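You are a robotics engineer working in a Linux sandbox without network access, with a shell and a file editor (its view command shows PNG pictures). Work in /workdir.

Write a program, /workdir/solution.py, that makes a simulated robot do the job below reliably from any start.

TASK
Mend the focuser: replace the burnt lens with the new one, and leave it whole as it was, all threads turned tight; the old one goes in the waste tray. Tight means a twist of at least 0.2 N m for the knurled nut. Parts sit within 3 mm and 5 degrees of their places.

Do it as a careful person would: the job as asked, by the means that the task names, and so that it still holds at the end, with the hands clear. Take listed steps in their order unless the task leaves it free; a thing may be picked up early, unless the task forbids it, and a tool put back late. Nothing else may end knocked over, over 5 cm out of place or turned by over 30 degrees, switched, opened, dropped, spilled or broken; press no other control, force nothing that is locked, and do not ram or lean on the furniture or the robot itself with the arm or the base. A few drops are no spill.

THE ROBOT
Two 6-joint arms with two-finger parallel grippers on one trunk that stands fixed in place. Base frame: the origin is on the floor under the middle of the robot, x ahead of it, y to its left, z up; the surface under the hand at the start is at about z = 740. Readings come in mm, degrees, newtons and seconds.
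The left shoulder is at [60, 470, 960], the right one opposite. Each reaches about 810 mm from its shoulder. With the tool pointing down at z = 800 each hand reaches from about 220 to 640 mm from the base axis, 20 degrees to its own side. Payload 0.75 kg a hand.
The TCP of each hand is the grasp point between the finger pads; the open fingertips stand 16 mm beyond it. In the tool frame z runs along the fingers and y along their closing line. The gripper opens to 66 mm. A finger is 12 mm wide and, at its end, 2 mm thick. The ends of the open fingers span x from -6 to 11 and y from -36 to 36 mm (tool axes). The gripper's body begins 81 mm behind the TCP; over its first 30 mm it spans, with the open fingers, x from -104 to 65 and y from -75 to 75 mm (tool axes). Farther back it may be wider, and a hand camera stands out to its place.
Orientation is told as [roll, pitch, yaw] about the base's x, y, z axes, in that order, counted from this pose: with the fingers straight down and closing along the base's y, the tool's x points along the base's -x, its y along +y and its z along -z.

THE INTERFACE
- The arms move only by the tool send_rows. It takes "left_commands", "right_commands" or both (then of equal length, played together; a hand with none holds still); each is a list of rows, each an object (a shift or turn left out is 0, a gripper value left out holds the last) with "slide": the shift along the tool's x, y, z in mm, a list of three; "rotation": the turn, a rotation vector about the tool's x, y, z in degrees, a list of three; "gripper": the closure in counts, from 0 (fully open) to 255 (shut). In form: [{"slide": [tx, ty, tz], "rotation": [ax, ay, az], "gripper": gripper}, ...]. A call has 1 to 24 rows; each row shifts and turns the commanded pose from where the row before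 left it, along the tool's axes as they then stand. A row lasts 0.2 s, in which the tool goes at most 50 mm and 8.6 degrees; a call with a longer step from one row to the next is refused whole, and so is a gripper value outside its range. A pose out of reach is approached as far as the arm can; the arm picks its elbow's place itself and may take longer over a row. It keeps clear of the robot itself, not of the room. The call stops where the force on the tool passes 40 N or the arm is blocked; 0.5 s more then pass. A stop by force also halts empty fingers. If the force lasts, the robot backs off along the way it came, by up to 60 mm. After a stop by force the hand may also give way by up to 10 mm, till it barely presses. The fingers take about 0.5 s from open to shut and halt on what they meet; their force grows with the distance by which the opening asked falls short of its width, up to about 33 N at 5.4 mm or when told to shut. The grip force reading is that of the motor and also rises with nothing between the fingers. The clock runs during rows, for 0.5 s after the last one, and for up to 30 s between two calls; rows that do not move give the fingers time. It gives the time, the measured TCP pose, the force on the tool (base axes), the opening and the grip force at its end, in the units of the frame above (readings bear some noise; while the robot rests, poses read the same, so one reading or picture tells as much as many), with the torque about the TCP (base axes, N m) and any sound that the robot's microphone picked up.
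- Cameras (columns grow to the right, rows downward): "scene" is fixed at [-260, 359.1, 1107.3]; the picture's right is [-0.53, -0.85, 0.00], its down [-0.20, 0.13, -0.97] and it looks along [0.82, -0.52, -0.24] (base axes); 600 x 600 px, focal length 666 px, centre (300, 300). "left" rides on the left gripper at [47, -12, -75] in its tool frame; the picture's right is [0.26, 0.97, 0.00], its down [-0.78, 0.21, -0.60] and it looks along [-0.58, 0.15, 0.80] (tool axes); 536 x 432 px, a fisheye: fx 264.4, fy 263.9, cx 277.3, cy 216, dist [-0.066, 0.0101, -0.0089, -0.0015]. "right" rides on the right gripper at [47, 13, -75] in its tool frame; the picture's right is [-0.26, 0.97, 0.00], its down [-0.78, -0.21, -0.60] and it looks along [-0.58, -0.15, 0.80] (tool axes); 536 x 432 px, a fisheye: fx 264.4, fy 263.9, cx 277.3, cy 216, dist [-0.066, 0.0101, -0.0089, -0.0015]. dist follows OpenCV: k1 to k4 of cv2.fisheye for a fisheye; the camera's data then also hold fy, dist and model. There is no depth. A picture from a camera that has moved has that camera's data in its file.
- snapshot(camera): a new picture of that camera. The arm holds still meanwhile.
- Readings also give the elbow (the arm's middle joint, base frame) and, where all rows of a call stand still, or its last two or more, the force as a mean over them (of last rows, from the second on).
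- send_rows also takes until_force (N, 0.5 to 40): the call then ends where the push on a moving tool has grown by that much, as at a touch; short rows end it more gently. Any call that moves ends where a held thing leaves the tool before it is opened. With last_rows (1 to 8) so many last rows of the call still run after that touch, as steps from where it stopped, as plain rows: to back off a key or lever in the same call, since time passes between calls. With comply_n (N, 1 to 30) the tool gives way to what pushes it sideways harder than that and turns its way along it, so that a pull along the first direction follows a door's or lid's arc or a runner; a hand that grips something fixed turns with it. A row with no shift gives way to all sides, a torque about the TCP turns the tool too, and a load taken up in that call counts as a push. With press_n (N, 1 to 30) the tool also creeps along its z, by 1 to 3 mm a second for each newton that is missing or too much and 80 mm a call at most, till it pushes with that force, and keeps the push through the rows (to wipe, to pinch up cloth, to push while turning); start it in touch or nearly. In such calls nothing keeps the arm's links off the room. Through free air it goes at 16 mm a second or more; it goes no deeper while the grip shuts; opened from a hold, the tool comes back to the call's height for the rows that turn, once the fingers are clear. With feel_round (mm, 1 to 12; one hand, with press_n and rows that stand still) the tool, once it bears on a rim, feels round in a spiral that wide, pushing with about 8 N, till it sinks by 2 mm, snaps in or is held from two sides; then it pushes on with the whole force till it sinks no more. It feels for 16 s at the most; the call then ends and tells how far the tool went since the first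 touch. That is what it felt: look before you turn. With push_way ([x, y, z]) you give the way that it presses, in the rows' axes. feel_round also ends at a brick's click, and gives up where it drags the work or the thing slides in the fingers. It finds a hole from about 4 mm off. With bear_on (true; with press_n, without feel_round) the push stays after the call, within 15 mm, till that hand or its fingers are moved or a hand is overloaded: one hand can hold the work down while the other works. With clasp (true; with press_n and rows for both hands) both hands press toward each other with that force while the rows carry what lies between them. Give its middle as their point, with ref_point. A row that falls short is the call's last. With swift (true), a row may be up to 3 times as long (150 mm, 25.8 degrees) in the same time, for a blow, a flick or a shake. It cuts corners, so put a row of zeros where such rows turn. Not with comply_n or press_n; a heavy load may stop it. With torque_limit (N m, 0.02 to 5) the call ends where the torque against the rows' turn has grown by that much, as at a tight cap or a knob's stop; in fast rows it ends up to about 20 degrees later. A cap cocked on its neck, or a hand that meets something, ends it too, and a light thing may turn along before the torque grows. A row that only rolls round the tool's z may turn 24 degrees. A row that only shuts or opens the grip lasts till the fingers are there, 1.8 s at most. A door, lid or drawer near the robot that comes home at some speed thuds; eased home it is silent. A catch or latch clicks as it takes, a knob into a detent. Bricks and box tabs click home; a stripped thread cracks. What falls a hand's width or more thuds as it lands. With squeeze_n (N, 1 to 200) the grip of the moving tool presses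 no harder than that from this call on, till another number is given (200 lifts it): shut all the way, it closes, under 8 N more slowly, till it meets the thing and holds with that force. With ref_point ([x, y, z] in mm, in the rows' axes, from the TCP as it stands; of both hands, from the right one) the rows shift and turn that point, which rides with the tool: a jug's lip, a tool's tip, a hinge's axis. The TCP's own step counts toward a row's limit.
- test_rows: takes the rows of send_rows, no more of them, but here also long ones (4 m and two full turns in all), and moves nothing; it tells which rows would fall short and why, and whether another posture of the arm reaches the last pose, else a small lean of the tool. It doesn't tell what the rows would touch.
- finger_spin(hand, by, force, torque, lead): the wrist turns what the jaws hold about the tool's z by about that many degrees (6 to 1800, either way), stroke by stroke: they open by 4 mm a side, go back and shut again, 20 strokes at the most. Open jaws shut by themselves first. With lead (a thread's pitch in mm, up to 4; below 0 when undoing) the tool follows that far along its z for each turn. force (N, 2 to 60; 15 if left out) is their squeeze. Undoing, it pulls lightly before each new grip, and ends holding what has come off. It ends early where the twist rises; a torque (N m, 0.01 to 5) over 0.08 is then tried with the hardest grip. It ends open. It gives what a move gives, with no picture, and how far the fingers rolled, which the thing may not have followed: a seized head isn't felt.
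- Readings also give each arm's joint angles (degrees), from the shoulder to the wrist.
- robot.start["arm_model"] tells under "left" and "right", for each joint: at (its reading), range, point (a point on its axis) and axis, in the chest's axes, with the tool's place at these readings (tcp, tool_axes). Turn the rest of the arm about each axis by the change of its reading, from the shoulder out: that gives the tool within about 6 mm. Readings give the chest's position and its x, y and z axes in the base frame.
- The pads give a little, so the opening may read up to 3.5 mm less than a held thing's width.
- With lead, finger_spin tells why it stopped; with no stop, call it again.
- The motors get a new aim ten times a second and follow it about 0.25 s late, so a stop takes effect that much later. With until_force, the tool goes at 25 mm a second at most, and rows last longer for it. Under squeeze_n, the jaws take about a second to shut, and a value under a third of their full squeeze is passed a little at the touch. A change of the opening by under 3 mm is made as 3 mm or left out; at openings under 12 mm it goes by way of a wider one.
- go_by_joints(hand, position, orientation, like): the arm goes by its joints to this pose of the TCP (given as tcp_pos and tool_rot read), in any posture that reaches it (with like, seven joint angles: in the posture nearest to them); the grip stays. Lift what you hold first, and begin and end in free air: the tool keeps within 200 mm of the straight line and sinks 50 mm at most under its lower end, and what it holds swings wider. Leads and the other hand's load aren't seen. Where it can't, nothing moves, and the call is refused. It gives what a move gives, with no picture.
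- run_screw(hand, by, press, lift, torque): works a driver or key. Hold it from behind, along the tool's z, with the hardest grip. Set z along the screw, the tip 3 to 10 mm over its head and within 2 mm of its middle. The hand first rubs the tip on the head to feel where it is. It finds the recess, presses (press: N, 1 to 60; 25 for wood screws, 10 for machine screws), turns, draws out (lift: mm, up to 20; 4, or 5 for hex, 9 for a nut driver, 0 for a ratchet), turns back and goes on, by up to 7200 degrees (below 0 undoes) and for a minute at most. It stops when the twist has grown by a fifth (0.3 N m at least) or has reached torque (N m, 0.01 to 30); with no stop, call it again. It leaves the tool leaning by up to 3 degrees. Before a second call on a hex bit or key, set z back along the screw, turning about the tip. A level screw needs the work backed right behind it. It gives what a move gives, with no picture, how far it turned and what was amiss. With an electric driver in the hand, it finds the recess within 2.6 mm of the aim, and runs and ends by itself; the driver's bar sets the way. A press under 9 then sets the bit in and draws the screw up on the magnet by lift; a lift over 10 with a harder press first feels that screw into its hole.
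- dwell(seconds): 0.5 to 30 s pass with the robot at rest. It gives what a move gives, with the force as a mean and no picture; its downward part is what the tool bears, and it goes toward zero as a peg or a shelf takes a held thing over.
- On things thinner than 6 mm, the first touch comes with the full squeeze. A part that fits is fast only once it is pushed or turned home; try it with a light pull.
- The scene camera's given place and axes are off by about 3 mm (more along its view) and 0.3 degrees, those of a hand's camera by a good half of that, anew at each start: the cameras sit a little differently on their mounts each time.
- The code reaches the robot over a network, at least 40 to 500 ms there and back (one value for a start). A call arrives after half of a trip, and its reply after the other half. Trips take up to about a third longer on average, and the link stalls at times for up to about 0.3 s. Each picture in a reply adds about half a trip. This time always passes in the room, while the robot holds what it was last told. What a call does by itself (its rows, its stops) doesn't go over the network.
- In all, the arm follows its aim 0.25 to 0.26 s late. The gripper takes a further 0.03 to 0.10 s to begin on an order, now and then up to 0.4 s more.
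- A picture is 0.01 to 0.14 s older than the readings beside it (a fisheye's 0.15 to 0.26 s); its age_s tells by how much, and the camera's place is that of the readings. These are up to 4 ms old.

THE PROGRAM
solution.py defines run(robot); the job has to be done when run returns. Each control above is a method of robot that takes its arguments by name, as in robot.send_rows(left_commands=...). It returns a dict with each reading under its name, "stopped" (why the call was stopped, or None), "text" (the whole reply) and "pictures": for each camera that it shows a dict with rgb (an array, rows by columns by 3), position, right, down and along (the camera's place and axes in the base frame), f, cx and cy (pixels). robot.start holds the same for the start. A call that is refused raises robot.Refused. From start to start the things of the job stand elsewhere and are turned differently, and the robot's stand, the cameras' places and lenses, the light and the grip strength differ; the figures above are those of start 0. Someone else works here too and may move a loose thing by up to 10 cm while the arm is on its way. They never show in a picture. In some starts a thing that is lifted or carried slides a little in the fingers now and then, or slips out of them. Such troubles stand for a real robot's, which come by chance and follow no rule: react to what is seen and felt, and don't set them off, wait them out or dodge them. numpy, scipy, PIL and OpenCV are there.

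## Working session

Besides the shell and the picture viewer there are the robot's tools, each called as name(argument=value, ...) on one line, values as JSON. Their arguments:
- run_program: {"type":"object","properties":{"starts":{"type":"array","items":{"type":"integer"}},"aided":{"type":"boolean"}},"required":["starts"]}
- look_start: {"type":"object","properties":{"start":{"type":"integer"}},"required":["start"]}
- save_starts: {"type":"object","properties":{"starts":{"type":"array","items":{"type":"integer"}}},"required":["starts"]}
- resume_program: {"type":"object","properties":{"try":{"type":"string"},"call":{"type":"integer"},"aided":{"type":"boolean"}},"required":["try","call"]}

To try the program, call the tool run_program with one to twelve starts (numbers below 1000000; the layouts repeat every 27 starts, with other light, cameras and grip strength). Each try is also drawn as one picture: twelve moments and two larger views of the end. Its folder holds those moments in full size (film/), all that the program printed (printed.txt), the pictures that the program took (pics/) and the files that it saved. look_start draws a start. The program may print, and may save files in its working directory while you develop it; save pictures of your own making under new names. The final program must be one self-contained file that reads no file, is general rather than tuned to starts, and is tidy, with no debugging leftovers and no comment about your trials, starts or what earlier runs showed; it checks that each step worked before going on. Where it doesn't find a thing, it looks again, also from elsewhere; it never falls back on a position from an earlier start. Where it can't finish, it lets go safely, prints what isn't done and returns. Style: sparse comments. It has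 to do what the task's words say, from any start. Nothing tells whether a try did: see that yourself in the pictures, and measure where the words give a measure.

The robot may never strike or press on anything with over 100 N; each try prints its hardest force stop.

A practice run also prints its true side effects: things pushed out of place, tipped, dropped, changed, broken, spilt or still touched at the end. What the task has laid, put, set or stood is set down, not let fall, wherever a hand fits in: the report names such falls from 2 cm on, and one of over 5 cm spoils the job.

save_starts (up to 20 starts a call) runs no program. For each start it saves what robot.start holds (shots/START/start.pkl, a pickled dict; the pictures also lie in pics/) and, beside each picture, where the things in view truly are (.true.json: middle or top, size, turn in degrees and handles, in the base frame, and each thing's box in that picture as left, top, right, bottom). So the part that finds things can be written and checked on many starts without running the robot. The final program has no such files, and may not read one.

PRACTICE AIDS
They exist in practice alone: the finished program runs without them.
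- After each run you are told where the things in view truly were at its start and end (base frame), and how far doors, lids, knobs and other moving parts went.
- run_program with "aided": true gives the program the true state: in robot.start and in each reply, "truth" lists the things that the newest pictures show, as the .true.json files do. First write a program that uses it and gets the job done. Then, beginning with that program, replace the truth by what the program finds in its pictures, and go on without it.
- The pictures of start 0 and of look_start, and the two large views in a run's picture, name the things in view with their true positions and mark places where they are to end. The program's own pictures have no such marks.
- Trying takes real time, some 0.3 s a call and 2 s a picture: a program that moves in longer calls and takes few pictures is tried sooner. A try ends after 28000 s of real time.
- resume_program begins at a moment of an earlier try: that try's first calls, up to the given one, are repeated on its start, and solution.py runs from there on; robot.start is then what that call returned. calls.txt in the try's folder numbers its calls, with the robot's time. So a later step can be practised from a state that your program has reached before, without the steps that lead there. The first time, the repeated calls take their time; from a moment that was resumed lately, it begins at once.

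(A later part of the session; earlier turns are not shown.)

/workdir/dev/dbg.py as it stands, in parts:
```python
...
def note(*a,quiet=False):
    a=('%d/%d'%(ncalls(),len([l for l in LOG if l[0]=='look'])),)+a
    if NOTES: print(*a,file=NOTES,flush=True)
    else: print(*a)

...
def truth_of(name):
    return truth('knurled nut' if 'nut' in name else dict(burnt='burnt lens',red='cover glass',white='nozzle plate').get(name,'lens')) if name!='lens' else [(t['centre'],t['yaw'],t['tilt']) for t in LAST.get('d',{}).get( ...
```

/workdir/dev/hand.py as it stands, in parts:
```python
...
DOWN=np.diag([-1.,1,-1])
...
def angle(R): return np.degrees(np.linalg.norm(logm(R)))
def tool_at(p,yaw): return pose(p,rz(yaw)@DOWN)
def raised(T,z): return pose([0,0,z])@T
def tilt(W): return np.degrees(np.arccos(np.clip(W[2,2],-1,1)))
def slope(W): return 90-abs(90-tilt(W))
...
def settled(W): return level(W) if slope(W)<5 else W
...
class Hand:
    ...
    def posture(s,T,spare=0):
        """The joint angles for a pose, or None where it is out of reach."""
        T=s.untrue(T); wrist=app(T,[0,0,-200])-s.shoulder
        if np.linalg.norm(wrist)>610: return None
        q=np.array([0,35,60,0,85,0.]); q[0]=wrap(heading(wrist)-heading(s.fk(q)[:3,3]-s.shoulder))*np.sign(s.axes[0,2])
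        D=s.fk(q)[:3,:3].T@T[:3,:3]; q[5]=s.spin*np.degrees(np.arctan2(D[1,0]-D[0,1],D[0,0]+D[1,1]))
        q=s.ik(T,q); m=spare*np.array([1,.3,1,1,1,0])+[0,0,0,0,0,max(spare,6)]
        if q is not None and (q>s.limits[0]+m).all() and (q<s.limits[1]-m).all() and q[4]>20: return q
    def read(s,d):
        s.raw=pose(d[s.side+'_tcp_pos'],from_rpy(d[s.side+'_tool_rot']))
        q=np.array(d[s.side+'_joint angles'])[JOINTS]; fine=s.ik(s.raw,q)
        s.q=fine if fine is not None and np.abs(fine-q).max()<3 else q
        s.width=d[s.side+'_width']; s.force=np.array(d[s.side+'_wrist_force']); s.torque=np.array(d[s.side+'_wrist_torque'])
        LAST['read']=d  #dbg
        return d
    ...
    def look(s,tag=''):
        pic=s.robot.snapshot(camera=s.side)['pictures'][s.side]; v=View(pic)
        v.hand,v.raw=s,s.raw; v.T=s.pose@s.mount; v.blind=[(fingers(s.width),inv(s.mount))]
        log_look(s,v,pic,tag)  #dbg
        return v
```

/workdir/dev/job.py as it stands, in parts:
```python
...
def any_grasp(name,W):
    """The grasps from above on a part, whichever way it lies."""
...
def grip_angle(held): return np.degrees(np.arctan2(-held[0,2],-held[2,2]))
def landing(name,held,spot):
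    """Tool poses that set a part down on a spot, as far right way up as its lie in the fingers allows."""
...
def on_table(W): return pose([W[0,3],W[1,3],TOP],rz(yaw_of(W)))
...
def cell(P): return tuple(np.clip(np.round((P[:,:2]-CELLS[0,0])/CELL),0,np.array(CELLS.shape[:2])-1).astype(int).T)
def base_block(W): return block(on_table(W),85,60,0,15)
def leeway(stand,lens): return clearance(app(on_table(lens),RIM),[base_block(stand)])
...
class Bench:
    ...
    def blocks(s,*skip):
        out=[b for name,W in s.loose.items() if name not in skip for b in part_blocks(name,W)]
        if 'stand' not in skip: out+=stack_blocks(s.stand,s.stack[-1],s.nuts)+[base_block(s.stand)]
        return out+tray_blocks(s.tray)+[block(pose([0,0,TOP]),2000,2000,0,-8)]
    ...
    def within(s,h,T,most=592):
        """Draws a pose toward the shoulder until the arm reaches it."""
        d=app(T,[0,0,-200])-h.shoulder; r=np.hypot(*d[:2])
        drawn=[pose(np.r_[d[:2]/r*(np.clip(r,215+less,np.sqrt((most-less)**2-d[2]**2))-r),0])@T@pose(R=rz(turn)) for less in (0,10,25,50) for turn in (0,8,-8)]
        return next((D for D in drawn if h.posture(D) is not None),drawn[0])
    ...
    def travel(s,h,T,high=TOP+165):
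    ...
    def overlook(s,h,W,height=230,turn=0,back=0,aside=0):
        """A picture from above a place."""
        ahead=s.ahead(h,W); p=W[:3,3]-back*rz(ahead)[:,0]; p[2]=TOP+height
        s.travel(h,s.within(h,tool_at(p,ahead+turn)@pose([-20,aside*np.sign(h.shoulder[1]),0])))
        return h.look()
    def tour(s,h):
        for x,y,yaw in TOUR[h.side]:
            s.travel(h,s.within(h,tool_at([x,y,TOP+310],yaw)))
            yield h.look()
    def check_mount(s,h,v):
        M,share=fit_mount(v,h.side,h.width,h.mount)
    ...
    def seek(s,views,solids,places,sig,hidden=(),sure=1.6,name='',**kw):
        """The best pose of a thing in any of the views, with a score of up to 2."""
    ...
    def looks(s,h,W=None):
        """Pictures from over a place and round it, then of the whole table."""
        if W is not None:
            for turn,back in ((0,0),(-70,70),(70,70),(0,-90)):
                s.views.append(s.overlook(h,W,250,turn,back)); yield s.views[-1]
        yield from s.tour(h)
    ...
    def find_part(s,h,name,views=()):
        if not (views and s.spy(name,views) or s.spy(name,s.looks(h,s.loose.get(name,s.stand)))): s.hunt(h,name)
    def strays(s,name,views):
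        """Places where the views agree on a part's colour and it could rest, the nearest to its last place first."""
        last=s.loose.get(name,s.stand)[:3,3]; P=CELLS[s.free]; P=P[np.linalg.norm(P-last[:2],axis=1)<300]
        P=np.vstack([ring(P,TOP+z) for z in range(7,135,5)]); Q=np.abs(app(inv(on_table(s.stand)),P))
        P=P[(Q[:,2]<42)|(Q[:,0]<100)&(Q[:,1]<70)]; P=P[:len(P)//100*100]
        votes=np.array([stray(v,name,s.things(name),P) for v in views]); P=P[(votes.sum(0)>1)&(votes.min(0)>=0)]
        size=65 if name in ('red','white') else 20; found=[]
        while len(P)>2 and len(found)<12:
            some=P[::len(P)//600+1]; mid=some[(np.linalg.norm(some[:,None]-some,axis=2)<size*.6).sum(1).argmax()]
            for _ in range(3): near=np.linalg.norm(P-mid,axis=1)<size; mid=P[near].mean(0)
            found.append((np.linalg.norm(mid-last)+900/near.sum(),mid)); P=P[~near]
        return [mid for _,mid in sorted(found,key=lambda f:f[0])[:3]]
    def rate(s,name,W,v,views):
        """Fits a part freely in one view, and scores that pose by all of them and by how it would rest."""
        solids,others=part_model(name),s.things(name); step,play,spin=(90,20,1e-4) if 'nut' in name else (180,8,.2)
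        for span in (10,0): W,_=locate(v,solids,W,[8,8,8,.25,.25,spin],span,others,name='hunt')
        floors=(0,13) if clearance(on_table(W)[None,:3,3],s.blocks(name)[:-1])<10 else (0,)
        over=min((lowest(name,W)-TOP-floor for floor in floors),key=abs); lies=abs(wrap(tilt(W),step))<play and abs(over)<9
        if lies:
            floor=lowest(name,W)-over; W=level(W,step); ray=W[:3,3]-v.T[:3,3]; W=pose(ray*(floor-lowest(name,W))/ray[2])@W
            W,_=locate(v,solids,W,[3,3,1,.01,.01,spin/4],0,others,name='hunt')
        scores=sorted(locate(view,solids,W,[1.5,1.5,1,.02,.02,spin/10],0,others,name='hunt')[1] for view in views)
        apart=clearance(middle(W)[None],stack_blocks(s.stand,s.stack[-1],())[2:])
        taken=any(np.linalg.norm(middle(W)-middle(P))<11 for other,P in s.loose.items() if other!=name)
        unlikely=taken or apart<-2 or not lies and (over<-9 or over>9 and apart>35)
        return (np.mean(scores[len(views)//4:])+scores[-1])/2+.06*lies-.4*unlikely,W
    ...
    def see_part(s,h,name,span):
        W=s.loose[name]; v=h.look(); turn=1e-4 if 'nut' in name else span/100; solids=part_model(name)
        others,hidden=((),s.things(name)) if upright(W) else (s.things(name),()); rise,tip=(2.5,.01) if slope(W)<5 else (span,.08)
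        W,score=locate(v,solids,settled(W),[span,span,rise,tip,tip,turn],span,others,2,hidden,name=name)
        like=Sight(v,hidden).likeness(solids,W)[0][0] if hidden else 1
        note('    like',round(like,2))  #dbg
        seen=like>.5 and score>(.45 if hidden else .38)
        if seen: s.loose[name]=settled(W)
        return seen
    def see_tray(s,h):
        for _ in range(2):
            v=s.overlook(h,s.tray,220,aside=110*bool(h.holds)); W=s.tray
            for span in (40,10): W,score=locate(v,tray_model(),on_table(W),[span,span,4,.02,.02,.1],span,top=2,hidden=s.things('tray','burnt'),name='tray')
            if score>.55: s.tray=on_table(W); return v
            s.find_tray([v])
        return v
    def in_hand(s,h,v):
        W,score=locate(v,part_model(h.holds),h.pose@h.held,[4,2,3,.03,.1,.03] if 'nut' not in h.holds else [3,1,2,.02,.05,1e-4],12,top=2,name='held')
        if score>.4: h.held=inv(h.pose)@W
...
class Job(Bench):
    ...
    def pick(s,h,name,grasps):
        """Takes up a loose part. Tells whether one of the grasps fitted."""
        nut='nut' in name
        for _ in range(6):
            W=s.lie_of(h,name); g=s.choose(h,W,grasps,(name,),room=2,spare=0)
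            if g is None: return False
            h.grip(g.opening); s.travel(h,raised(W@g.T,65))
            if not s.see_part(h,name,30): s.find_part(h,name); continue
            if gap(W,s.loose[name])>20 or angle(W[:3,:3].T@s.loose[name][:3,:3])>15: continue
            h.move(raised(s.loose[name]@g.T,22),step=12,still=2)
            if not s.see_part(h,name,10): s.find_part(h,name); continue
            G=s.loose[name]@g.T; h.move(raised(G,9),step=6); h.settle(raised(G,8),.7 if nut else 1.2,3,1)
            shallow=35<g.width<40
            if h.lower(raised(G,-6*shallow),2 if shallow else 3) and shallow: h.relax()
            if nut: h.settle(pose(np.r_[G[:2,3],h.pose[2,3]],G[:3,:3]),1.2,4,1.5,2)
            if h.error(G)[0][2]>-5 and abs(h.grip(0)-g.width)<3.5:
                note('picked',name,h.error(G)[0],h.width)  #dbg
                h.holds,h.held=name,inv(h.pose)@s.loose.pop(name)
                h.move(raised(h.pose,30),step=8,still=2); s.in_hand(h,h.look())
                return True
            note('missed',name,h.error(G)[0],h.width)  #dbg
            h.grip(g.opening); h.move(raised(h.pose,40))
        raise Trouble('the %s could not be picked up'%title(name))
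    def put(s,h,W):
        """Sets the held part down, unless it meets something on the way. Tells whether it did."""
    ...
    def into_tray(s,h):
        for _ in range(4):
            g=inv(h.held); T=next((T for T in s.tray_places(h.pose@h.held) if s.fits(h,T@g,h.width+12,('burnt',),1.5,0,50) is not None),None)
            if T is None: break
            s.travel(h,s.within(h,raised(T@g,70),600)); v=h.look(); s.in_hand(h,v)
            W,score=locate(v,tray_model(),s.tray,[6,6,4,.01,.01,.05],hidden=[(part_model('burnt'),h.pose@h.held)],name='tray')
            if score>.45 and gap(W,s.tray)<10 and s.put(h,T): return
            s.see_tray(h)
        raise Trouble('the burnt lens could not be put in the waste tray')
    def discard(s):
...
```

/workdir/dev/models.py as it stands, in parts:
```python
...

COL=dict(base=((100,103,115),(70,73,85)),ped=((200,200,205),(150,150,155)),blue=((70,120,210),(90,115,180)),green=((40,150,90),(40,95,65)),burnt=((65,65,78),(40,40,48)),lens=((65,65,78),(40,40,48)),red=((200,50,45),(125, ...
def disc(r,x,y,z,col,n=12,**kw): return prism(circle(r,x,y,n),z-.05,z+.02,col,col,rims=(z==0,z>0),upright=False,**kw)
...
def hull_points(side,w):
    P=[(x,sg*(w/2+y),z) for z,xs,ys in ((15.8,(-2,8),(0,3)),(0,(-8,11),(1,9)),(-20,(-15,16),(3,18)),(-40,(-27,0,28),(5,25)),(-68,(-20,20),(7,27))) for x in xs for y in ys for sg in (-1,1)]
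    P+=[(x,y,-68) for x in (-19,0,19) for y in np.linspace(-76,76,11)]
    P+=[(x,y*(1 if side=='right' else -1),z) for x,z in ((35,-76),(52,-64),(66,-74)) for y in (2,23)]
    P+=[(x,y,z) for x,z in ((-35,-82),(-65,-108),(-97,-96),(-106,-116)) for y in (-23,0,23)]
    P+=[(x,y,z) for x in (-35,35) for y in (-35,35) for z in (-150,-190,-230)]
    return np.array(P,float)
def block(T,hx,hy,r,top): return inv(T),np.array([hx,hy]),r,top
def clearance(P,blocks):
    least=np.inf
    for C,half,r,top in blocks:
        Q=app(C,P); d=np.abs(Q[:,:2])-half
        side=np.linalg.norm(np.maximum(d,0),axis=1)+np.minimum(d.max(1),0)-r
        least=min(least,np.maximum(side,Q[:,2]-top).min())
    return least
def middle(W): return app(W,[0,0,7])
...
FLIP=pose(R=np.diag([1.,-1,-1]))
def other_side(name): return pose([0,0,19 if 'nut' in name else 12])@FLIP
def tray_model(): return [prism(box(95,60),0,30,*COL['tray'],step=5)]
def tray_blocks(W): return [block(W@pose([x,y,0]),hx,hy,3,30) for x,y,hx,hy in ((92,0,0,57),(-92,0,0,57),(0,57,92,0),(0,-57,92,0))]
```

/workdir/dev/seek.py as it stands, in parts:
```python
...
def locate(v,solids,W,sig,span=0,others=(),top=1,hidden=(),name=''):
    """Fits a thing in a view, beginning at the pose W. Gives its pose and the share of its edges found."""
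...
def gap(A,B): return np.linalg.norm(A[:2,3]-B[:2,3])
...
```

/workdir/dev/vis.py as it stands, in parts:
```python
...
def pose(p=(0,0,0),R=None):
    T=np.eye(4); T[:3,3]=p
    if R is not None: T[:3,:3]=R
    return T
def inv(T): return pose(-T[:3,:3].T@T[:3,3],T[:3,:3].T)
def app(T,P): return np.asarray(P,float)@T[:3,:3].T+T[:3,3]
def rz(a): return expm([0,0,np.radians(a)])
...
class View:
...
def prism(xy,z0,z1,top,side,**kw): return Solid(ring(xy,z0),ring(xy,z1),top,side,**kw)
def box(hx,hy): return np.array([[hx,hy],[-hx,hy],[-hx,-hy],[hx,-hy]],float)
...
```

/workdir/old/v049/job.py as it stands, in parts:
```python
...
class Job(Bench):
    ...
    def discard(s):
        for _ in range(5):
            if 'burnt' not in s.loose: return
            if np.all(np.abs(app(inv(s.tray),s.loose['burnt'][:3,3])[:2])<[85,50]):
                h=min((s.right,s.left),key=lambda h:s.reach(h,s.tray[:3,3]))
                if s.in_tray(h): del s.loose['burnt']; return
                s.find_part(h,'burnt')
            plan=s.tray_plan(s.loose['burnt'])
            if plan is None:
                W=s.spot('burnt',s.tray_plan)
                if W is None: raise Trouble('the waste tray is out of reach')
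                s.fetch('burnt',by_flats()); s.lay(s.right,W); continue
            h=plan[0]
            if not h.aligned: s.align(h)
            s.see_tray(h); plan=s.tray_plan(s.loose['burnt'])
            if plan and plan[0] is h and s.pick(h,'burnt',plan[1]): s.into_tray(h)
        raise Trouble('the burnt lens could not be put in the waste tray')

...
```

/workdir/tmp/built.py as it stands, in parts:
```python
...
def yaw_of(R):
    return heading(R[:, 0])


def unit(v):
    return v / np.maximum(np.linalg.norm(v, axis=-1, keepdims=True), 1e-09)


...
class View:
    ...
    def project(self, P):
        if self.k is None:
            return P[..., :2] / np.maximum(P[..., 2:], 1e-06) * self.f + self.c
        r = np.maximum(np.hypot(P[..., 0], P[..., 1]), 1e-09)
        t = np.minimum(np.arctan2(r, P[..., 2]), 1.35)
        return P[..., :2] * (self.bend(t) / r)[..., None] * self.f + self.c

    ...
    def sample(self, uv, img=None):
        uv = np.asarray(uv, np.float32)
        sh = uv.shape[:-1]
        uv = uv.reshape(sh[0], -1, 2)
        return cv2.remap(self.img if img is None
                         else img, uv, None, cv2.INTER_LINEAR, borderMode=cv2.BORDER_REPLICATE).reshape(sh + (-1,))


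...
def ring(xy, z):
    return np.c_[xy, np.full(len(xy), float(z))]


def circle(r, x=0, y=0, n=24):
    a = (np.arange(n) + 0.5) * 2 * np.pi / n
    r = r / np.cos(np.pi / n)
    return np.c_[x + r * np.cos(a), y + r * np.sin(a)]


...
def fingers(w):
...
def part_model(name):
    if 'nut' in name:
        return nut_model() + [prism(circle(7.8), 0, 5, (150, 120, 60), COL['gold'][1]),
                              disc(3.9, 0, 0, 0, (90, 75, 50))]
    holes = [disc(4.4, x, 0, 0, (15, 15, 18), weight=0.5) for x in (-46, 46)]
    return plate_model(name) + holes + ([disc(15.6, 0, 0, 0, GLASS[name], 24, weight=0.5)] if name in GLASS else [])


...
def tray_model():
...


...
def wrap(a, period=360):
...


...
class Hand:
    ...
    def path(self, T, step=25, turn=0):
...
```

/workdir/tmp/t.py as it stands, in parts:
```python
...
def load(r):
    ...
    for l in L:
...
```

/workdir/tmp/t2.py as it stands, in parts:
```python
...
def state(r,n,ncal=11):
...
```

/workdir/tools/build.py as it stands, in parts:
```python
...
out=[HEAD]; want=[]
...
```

View /workdir/tmp/a.png

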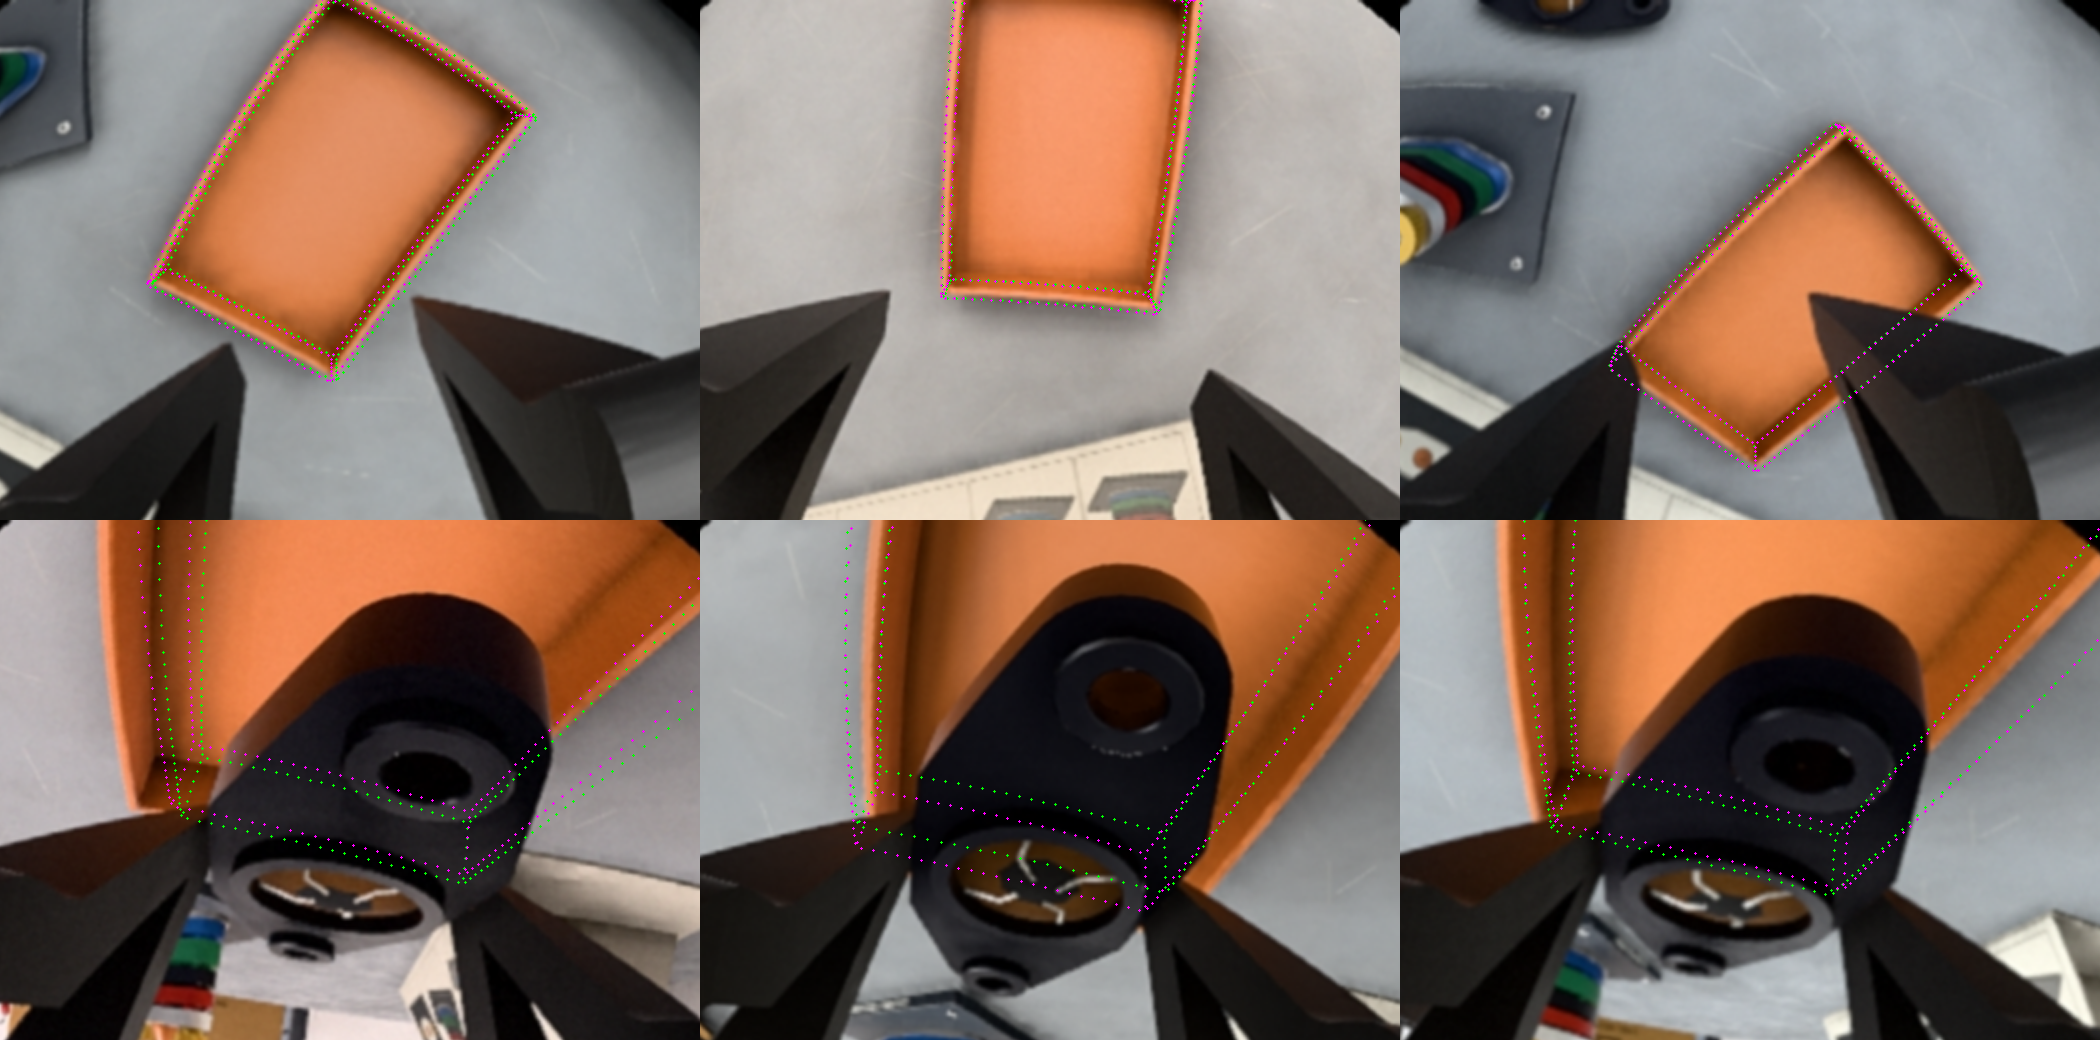

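```bash
cd /workdir/tmp; sed -n 176,192p ../dev/vis.py; cat > t8.py <<'EOF'
import sys,glob;sys.path[:0]=['/workdir/dev']
from job import *
import seek; seek.note=lambda *a,**k:0
D=pickle.load(open('trays.pkl','rb'))
def view(l):
    m=l[4]; v=View(l[3]); v.T=pose(m['raw'][:3,3]+m['dp'],m['dR']@m['raw'][:3,:3])@m['mount']; v.blind=[(fingers(m['width']),inv(m['mount']))]; return v
O=(225,125,55)
models={'old':tray_model(),'sil':[prism(box(95,60),0,30,O,O,step=5)],'sil94':[prism(box(94,59),0,30,O,O,step=5)],'sil93':[prism(box(93,58),0,30,O,O,step=5)]}
rng=np.random.default_rng(0); acc={k:[] for k in models}
for r,l,f,T in D:
    if 40<l[4]['width']<52: continue
    v=view(l); W0=pose([*T['centre'][:2],740],rz(T['yaw'])); s=''; start=pose([*rng.normal(0,10,2),0])@W0
    if np.linalg.norm(v.T[:2,3]-W0[:2,3])>200: continue
    for k,S in models.items():
        W=start
        for span in (40,10): W,score=locate(v,S,on_table(W),[span,span,4,.02,.02,.1],span,top=2)
        s+=' | %s %.2f %s'%(k,score,I((W-W0)[:3,3])); acc[k].append([score,W[2,3]-740,gap(W,W0)])
    print(r,l[4]['n'],l[1][0],s)
for k in acc: print(k,np.mean(acc[k],0),np.std(acc[k],0))
EOF
python3 t8.py
```

```text
    sc=(np.clip(d/(.5*np.linalg.norm(dc,axis=1)[:,None]),-.5,1)*e['w'][k][:,None]).sum(0)
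    c=e['uv'].mean(0); out=[]
    for _ in range(top):
        best=S[sc.argmax()]; sc[np.linalg.norm(S-best,axis=1)<8]=-np.inf
        out.append(pose(R=expm(np.cross(view.rays(c),view.rays(c+best))))@T)
    return out

def draw(view,es,scale=2,crop=None):
    im=cv2.resize(view.rgb[:,:,::-1],None,fx=scale,fy=scale,interpolation=cv2.INTER_CUBIC)
    im=(255*(im/255.)**.8).astype(np.uint8)
    for e in es:
        if e is None: continue
        for i,uv in enumerate(e['uv']):
            good='r' in e and e['q'][i]>0 and abs(e['r'][i])<1
            cv2.circle(im,tuple(int(round(((v+.5)*scale-.5)*16)) for v in uv),16,(0,200,0) if good else (255,0,255),-1,cv2.LINE_AA,4)
    if crop: im=im[int(crop[1]*scale):int(crop[3]*scale),int(crop[0]*scale):int(crop[2]*scale)]
    return im
/049_start1 110 r  | old 0.81 [  2  -2 -14] | sil 0.81 [  2  -2 -14] | sil94 0.98 [-1 -3 -7] | sil93 0.98 [-1 -3 -5]
/049_start1 116 r  | old 0.78 [ -3  -3 -15] | sil 0.78 [ -3  -3 -15] | sil94 0.77 [-1 -4 -7] | sil93 0.99 [-2 -3 -5]
/049_start3 112 l  | old 0.78 [  8  -8 -11] | sil 0.98 [ 13 -13 -10] | sil94 0.89 [ 12 -12  -7] | sil93 0.82 [ 10 -11  -3]
/049_start3 118 l  | old 0.79 [  7  -9 -12] | sil 0.99 [ 13 -14 -11] | sil94 0.92 [ 11 -13  -7] | sil93 0.83 [ 10 -12  -4]
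/049_start9 104 l  | old 1.00 [  1   0 -16] | sil 1.00 [  1   0 -16] | sil94 1.00 [  0   0 -12] | sil93 1.00 [-1  0 -8]
/049_start9 110 l  | old 0.95 [  1  -1 -16] | sil 0.95 [  1  -1 -16] | sil94 0.96 [  1  -1 -12] | sil93 1.00 [ 0 -1 -8]
/050_start4 106 l  | old 0.89 [-5  8 -5] | sil 0.89 [-5  8 -5] | sil94 0.94 [-5  9 -2] | sil93 0.98 [-10   9   0]
/050_start4 114 l  | old 0.91 [-10   9  -5] | sil 0.91 [-10   9  -5] | sil94 0.80 [ -7   6 -10] | sil93 0.75 [-7  9  0]
052_start21 115 r  | old 0.98 [  0   1 -10] | sil 0.97 [ 0  1 -9] | sil94 0.90 [-1 -1 -6] | sil93 0.84 [-2 -2 -5]
052_start21 121 r  | old 0.96 [  0   0 -10] | sil 0.95 [ 0  0 -9] | sil94 0.95 [-1 -1 -6] | sil93 0.90 [-2 -2 -3]
052_start26 104 l  | old 0.92 [  2 -11 -12] | sil 0.92 [  2 -11 -12] | sil94 0.95 [  1 -10  -8] | sil93 0.99 [  1 -10  -5]
052_start26 109 l  | old 0.93 [  3 -11 -12] | sil 0.93 [  3 -11 -12] | sil94 0.95 [  3 -11  -8] | sil93 0.99 [  3 -11  -5]
/052_start5 139 l  | old 0.98 [-14   0  -4] | sil 0.98 [-14   0  -4] | sil94 0.98 [-14   0  -2] | sil93 0.97 [-13   0   1]
/052_start5 145 l  | old 0.81 [-14   1  -6] | sil 0.81 [-14   1  -6] | sil94 0.68 [-9  1 -4] | sil93 0.68 [-9  1 -1]
053_start10 105 l  | old 0.84 [ 4  0 -5] | sil 0.84 [ 4  0 -5] | sil94 0.77 [ 6  2 -8] | sil93 0.87 [ 6  2 -5]
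053_start10 111 l  | old 0.76 [ 10   2 -10] | sil 0.76 [ 10   2 -10] | sil94 0.77 [ 9  2 -7] | sil93 0.95 [ 8  3 -5]
053_start11 111 l  | old 0.87 [ 7  7 -4] | sil 0.87 [ 7  7 -4] | sil94 0.80 [  5   3 -10] | sil93 0.90 [ 4  4 -9]
053_start11 117 l  | old 0.84 [ 7  7 -4] | sil 0.84 [ 7  7 -4] | sil94 0.77 [ 5  4 -9] | sil93 0.84 [ 4  4 -7]
053_start14 134 l  | old 0.74 [17  1 -8] | sil 0.74 [12  1 -9] | sil94 0.76 [ 17   9 -16] | sil93 0.77 [10  2 -4]
053_start14 148 l  | old 0.71 [17  0 -7] | sil 0.79 [ 12   1 -10] | sil94 0.77 [11  2 -7] | sil93 0.76 [10  2 -4]
053_start14 164 l  | old 0.73 [17  1 -9] | sil 0.78 [12  1 -9] | sil94 0.77 [11  2 -7] | sil93 0.76 [10  2 -4]
053_start14 180 l  | old 0.76 [18  1 -9] | sil 0.91 [17  1 -8] | sil94 0.78 [11  2 -7] | sil93 0.85 [ 15   4 -12]
053_start14 194 l  | old 0.76 [17  1 -9] | sil 0.90 [17  1 -8] | sil94 0.77 [11  2 -7] | sil93 0.78 [10  2 -4]
053_start14 206 l  | old 0.75 [18  1 -8] | sil 0.80 [ 12   1 -10] | sil94 0.79 [11  1 -7] | sil93 0.85 [ 16   4 -12]
053_start22 118 l  | old 0.91 [  5  13 -10] | sil 0.91 [  5  13 -10] | sil94 0.90 [ 5 13 -8] | sil93 0.92 [13 13 -5]
053_start22 124 l  | old 0.76 [  8  12 -11] | sil 0.76 [  8  12 -11] | sil94 0.82 [ 7 12 -9] | sil93 0.91 [ 7 12 -6]
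053_start24 124 l  | old 0.67 [  5  -1 -10] | sil 0.67 [  5  -1 -10] | sil94 0.84 [ 3 -1 -8] | sil93 0.91 [ 3 -1 -5]
053_start24 134 l  | old 0.68 [  5   0 -10] | sil 0.68 [  5   0 -10] | sil94 0.88 [ 3  0 -8] | sil93 0.95 [ 3  0 -5]
053_start24 140 l  | old 0.68 [  2  -1 -10] | sil 0.68 [  2  -1 -10] | sil94 0.92 [ 3 -1 -8] | sil93 0.98 [ 3 -1 -5]
/053_start4 93 l  | old 0.91 [-4  9 -5] | sil 0.91 [-4  9 -5] | sil94 0.90 [-4  9 -2] | sil93 0.93 [-10   9   0]
/053_start4 101 l  | old 0.95 [-10  10  -4] | sil 0.95 [-10  10  -4] | sil94 0.80 [ -7   7 -10] | sil93 0.81 [-7  7 -6]
/053_start6 122 l  | old 0.88 [  0 -15  -8] | sil 0.88 [  0 -15  -8] | sil94 0.76 [  3 -15  -6] | sil93 0.94 [  2 -15  -4]
/053_start6 130 l  | old 0.85 [  5 -12  -2] | sil 0.85 [  5 -12  -2] | sil94 0.87 [  2 -14  -7] | sil93 0.94 [  2 -14  -3]
/053_start7 132 l  | old 0.84 [ 12   2 -12] | sil 0.84 [ 12   2 -12] | sil94 0.87 [11  2 -9] | sil93 0.90 [11  2 -5]
/053_start7 138 l  | old 0.85 [ 11   2 -11] | sil 0.85 [ 11   2 -11] | sil94 0.87 [11  2 -8] | sil93 0.92 [11  2 -5]
/053_start8 140 l  | old 0.67 [ 1  7 -9] | sil 0.67 [ 1  7 -9] | sil94 0.81 [-2  7 -7] | sil93 0.91 [-2  7 -4]
/053_start8 152 l  | old 0.70 [-5  6 -9] | sil 0.70 [-5  6 -9] | sil94 0.77 [-3  6 -6] | sil93 0.94 [-4  6 -3]
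old [ 0.83 -8.97 10.15] [0.1  3.48 5.36]
sil [ 0.85 -9.01  9.93] [0.1  3.43 5.17]
sil94 [ 0.85 -7.5   9.  ] [0.08 2.65 4.82]
sil93 [ 0.89 -4.7   9.26] [0.08 2.84 4.78]
```

```bash
cd /workdir/tmp; cat > t8.py <<'EOF'
import sys,glob;sys.path[:0]=['/workdir/dev']
from job import *
import seek; seek.note=lambda *a,**k:0
def view(l):
    m=l[4]; v=View(l[3]); v.T=pose(m['raw'][:3,3]+m['dp'],m['dR']@m['raw'][:3,:3])@m['mount']; v.blind=[(fingers(m['width']),inv(m['mount']))]; return v
O=(225,125,55)
models={'93':[prism(box(93,58),0,30,O,O,step=5)],'92':[prism(box(92,57),0,30,O,O,step=5)]}
D=pickle.load(open('trays.pkl','rb')); acc={k:[] for k in models}; rng=np.random.default_rng(0)
for r,l,f,T in D:
    if 40<l[4]['width']<52: continue
    v=view(l); W0=pose([*T['centre'][:2],740],rz(T['yaw'])); start=pose([*rng.normal(0,10,2),0])@W0
    if np.linalg.norm(v.T[:2,3]-W0[:2,3])>200: continue
    for k,S in models.items():
        W=start
        for span in (40,10): W,score=locate(v,S,on_table(W),[span,span,4,.02,.02,.1],span,top=2)
        acc[k].append([score,W[2,3]-740,gap(W,W0)])
for k in acc: print(k,np.mean(acc[k],0),np.std(acc[k],0))
for r in sorted({d[0] for d in D}):
    L=pickle.load(open(glob.glob('/workdir/runs/*'+r.strip('/'))[0]+'/log.pkl','rb')); looks={l[4]['n']:l for l in L if l[0]=='look'}
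    T=[d[3] for d in D if d[0]==r][0]; W0=pose([*T['centre'][:2],740],rz(T['yaw'])); prev=None; held=None
    for f in L:
        if f[0]!='fit': continue
        if f[2]=='held': held=f
        if f[2]=='tray':
            if held and held[1]==f[1] and prev is not None:
                v=view(looks[f[1]]); s=''
                for k,S in models.items():
                    W=on_table(prev)
                    for span in (30,0): W,score=locate(v,S,W,[6,6,2,.01,.01,.03],span,top=2,hidden=[(part_model('burnt'),held[3])])
                    s+=' | %s %.2f %s y%.0f'%(k,score,I((W-W0)[:3,3]),wrap(yaw_of(W)-yaw_of(W0),180))
                print(r,f[1],'was %.2f'%f[4],'prev',I((prev-W0)[:2,3]),s)
            elif f[4]>.5: prev=f[3]
EOF
python3 t8.py
```

```text
93 [ 0.89 -4.7   9.26] [0.08 2.84 4.78]
92 [ 0.94 -2.55  9.85] [0.07 3.28 4.72]
/049_start1 114 was 0.84 prev [ 2 -2]  | 93 0.84 [-2 -1 -4] y-1 | 92 0.95 [-2 -2 -2] y-0
/049_start3 116 was 0.89 prev [ 14 -13]  | 93 0.90 [12 -9 -2] y-2 | 92 0.88 [ 9 -7  0] y-2
/049_start9 108 was 0.85 prev [1 0]  | 93 0.97 [ 0 -1 -7] y-1 | 92 0.96 [ 0 -1 -5] y-1
/050_start4 110 was 0.00 prev [-5  8]  | 93 0.91 [-16   9  -4] y-4 | 92 0.92 [-16   8  -2] y-4
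/050_start4 112 was 0.77 prev [-16   4]  | 93 0.99 [-16   4  -5] y-4 | 92 0.93 [-17   4  -3] y-4
/052_start5 143 was 0.59 prev [-14   0]  | 93 1.00 [-9  0  3] y-2 | 92 0.95 [-9  0  4] y-2
/053_start4 97 was 0.00 prev [-4  9]  | 93 0.72 [-19   9  -7] y-4 | 92 0.78 [-19   9  -5] y-3
/053_start4 99 was 0.57 prev [-15   4]  | 93 0.72 [-19  -6  -3] y-2 | 92 0.75 [-19  -5  -1] y-2
/053_start6 126 was 0.00 prev [  0 -15]  | 93 0.71 [  8 -16   7] y-1 | 92 0.75 [  8 -16   8] y-1
/053_start6 128 was 0.56 prev [  0 -14]  | 93 0.79 [  8 -21   6] y-1 | 92 0.79 [  7 -20   8] y-1
/053_start7 136 was 0.84 prev [12  2]  | 93 0.95 [12  2  7] y4 | 92 0.87 [11  2  9] y4
/053_start8 146 was 0.00 prev [1 7]  | 93 0.95 [-10  10  -2] y-1 | 92 0.94 [-9  5 -2] y-1
/053_start8 148 was 0.00 prev [ 0 10]  | 93 0.93 [-9 10 -4] y-1 | 92 0.99 [-10  11   0] y-1
/053_start8 150 was 0.47 prev [-4  1]  | 93 1.00 [-10   1  -2] y-1 | 92 1.00 [-10   3   0] y-1
052_start21 119 was 0.76 prev [0 1]  | 93 0.80 [-3  0 -4] y0 | 92 0.92 [-3  0 -2] y0
053_start10 109 was 0.91 prev [4 0]  | 93 0.91 [5 0 1] y-1 | 92 0.93 [3 0 5] y-1
053_start11 115 was 0.50 prev [7 6]  | 93 0.97 [-2  6 -5] y-0 | 92 0.92 [-2  6 -3] y-0
053_start14 138 was 0.00 prev [17  1]  | 93 1.00 [4 1 0] y0 | 92 1.00 [4 1 2] y0
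053_start14 154 was 0.02 prev [17  0]  | 93 1.00 [4 0 0] y0 | 92 1.00 [4 2 2] y0
053_start14 168 was 0.02 prev [17  1]  | 93 0.95 [4 1 0] y0 | 92 0.95 [4 1 1] y0
053_start14 170 was 0.00 prev [14  3]  | 93 1.00 [4 3 0] y0 | 92 0.91 [4 3 2] y0
053_start14 184 was 0.00 prev [17  1]  | 93 0.95 [4 1 0] y0 | 92 0.97 [4 1 2] y0
053_start14 198 was 0.00 prev [17  1]  | 93 0.97 [4 1 0] y0 | 92 0.97 [4 1 2] y0
053_start14 200 was 0.00 prev [14  4]  | 93 0.97 [4 4 0] y0 | 92 0.95 [4 4 1] y0
053_start14 202 was 0.00 prev [14  2]  | 93 0.94 [4 2 0] y0 | 92 0.92 [4 2 1] y0
053_start14 204 was 0.48 prev [14  2]  | 93 1.00 [4 2 0] y0 | 92 0.97 [4 2 1] y0
053_start22 122 was 0.65 prev [ 5 13]  | 93 0.74 [ 2 10 -5] y-3 | 92 0.78 [ 2 10 -3] y-2
053_start24 138 was 0.83 prev [5 0]  | 93 0.90 [4 7 0] y-0 | 92 0.83 [3 0 2] y-1
```

```bash
cd /workdir; python3 - <<'EOF'
def sub(path,a,b):
    s=open(path).read(); assert s.count(a)==1,(path,a,s.count(a)); open(path,'w').write(s.replace(a,b))
J='dev/job.py'
sub('dev/models.py',"def tray_model(): return [prism(box(95,60),0,30,*COL['tray'],step=5)]","def tray_model(): return [prism(box(92,57),0,30,*COL['tray'],step=5)]")
sub('dev/models.py',"tray=((225,125,55),(200,100,40))","tray=((225,125,55),(220,120,50))")
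sub(J,"def base_block(W): return block(on_table(W),85,60,0,15)","def base_block(W): return block(on_table(W),85,60,0,13)")
sub(J,"""        floors=(0,13) if clearance(on_table(W)[None,:3,3],s.blocks(name)[:-1])<10 else (0,)
""","""        beside=clearance(on_table(W)[None,:3,3],s.blocks(name)[:-1]); floors=[0]*bool(beside>-8)+[13]*bool(beside<10)
""")
sub(J,"""        s.travel(h,s.within(h,tool_at(p,ahead+turn)@pose([-20,aside*np.sign(h.shoulder[1]),0])))
        return h.look()
""","""        s.travel(h,s.within(h,tool_at(p,ahead+turn)@pose([-20,aside*np.sign(h.shoulder[1]),0])))
        return h.look_past()
""")
sub(J,"""            yield h.look()
""","""            yield h.look_past()
""")
open('dev/hand.py','a').write("""    def look_past(s):
        \"\"\"A picture in which what the hand holds is blanked out.\"\"\"
        v=s.look()
        if s.holds: v.blind.append((part_model(s.holds),inv(s.mount)@s.held))
        return v
""")
sub(J,"""        for _ in range(4):
            g=inv(h.held); T=next((T for T in s.tray_places""","""        for _ in range(5):
            g=inv(h.held); T=next((T for T in s.tray_places""")
sub(J,"""            s.travel(h,s.within(h,raised(T@g,70),600)); v=h.look(); s.in_hand(h,v)
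            W,score=locate(v,tray_model(),s.tray,[6,6,4,.01,.01,.05],hidden=[(part_model('burnt'),h.pose@h.held)],name='tray')
            if score>.45 and gap(W,s.tray)<10 and s.put(h,T): return
            s.see_tray(h)
""","""            s.travel(h,s.within(h,raised(T@g,70),600)); v=h.look(); s.in_hand(h,v); W=s.tray
            for span in (30,0): W,score=locate(v,tray_model(),W,[6,6,2,.01,.01,.03],span,top=2,hidden=[(part_model('burnt'),h.pose@h.held)],name='tray')
            if score<.5: s.see_tray(h)
            elif gap(W,s.tray)>7: s.tray=on_table(W)
            elif s.put(h,T): return
""")
sub(J,"""        if seen: s.loose[name]=settled(W)
        return seen
""","""        if seen: s.loose[name]=right_way(v,settled(W)) if 'nut' in name else settled(W)
        return seen
    def confirm(s,h,name,span):
        \"\"\"Finds a part anew. Tells whether it lies about as was thought.\"\"\"
        W=s.loose[name]
        if s.see_part(h,name,span): return gap(W,s.loose[name])<20 and angle(W[:3,:3].T@s.loose[name][:3,:3])<15
        s.find_part(h,name)
        return False
""")
sub(J,"""            if not s.see_part(h,name,30): s.find_part(h,name); continue
            if gap(W,s.loose[name])>20 or angle(W[:3,:3].T@s.loose[name][:3,:3])>15: continue
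""","""            if not s.confirm(h,name,30): continue
""")
sub(J,"""            if not s.see_part(h,name,10): s.find_part(h,name); continue
""","""            if not s.confirm(h,name,10): continue
""")
sub(J,"""        for _ in range(3):
            if wished and""","""        for _ in range(5):
            if wished and""")
open('dev/seek.py','a').write('''def right_way(v,W):
    """The pose of a flat-lying nut seen from near by: its upper face is plain, the other one has a collar."""
    sight=v.T[:3,3]-middle(W); over=W@pose([0,0,14])@FLIP
    if slope(W)>5 or np.linalg.norm(sight)>150 or unit(sight)[2]<.55: return W
    up,down=(W,over) if W[2,2]>0 else (over,W)
    face=np.array([ring(circle(r),14) for r in np.arange(6,10.6,.5)])
    light=v.sample(v.project(app(inv(v.T)@up,face))).sum(-1)
    note('    rough',round(np.abs(np.diff(light,axis=0)).sum(0).mean()/light.mean(),2),round(unit(sight)[2],2),truth_of('nut'))  #dbg
    return down if np.abs(np.diff(light,axis=0)).sum(0).mean()>.3*light.mean() else up
''')
EOF
grep -n "chain" tools/build.py; cd tmp; cat > t4.py <<'EOF'
exec(open('t2.py').read().split("if __name__")[0])
j,L,V=state('053_start13',110); h=j.right; j.nuts={}; name='white'; j.stack=['blue','green','burnt','red']
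cands=[l for l in L if l[0]=='fit' and l[2]=='white' and 112<l[1]<116]; W=cands[-1][3]; print(W.round(2))
j.loose={name:W}; hull=hull_points('right',60)
for g in any_grasp(name,W):
    G=W@g.T; P=app(G,hull_points('right',g.opening)); B=j.blocks(name)
    lands=abs(grip_angle(inv(g.T)))<=43 or app(landing(name,inv(g.T),np.eye(4))[0],hull)[:,2].min()>0
    print(round(grip_angle(inv(g.T))),g.opening,round(tilt(G@pose(R=DOWN))),'clear',round(clearance(P,B),1),h.posture(G) is not None,'lands',lands)
EOF
python3 t4.py
```

```text
[[  -0.67    0.59    0.45  479.42]
 [   0.74    0.53    0.41 -398.35]
 [   0.      0.61   -0.79  760.48]
 [   0.      0.      0.      1.  ]]
-180 56 29 clear 2.6 False lands True
-180 56 29 clear 2.6 False lands True
-165 56 32 clear 2.0 False lands True
-165 56 32 clear 2.1 False lands True
165 56 32 clear 2.1 False lands True
165 56 32 clear 2.0 True lands True
-152 56 39 clear 1.4 False lands True
-152 56 38 clear 1.4 False lands True
152 56 38 clear 1.4 True lands True
152 56 39 clear 1.4 True lands True
-142 56 45 clear 0.9 False lands False
-142 56 45 clear 0.9 False lands False
```

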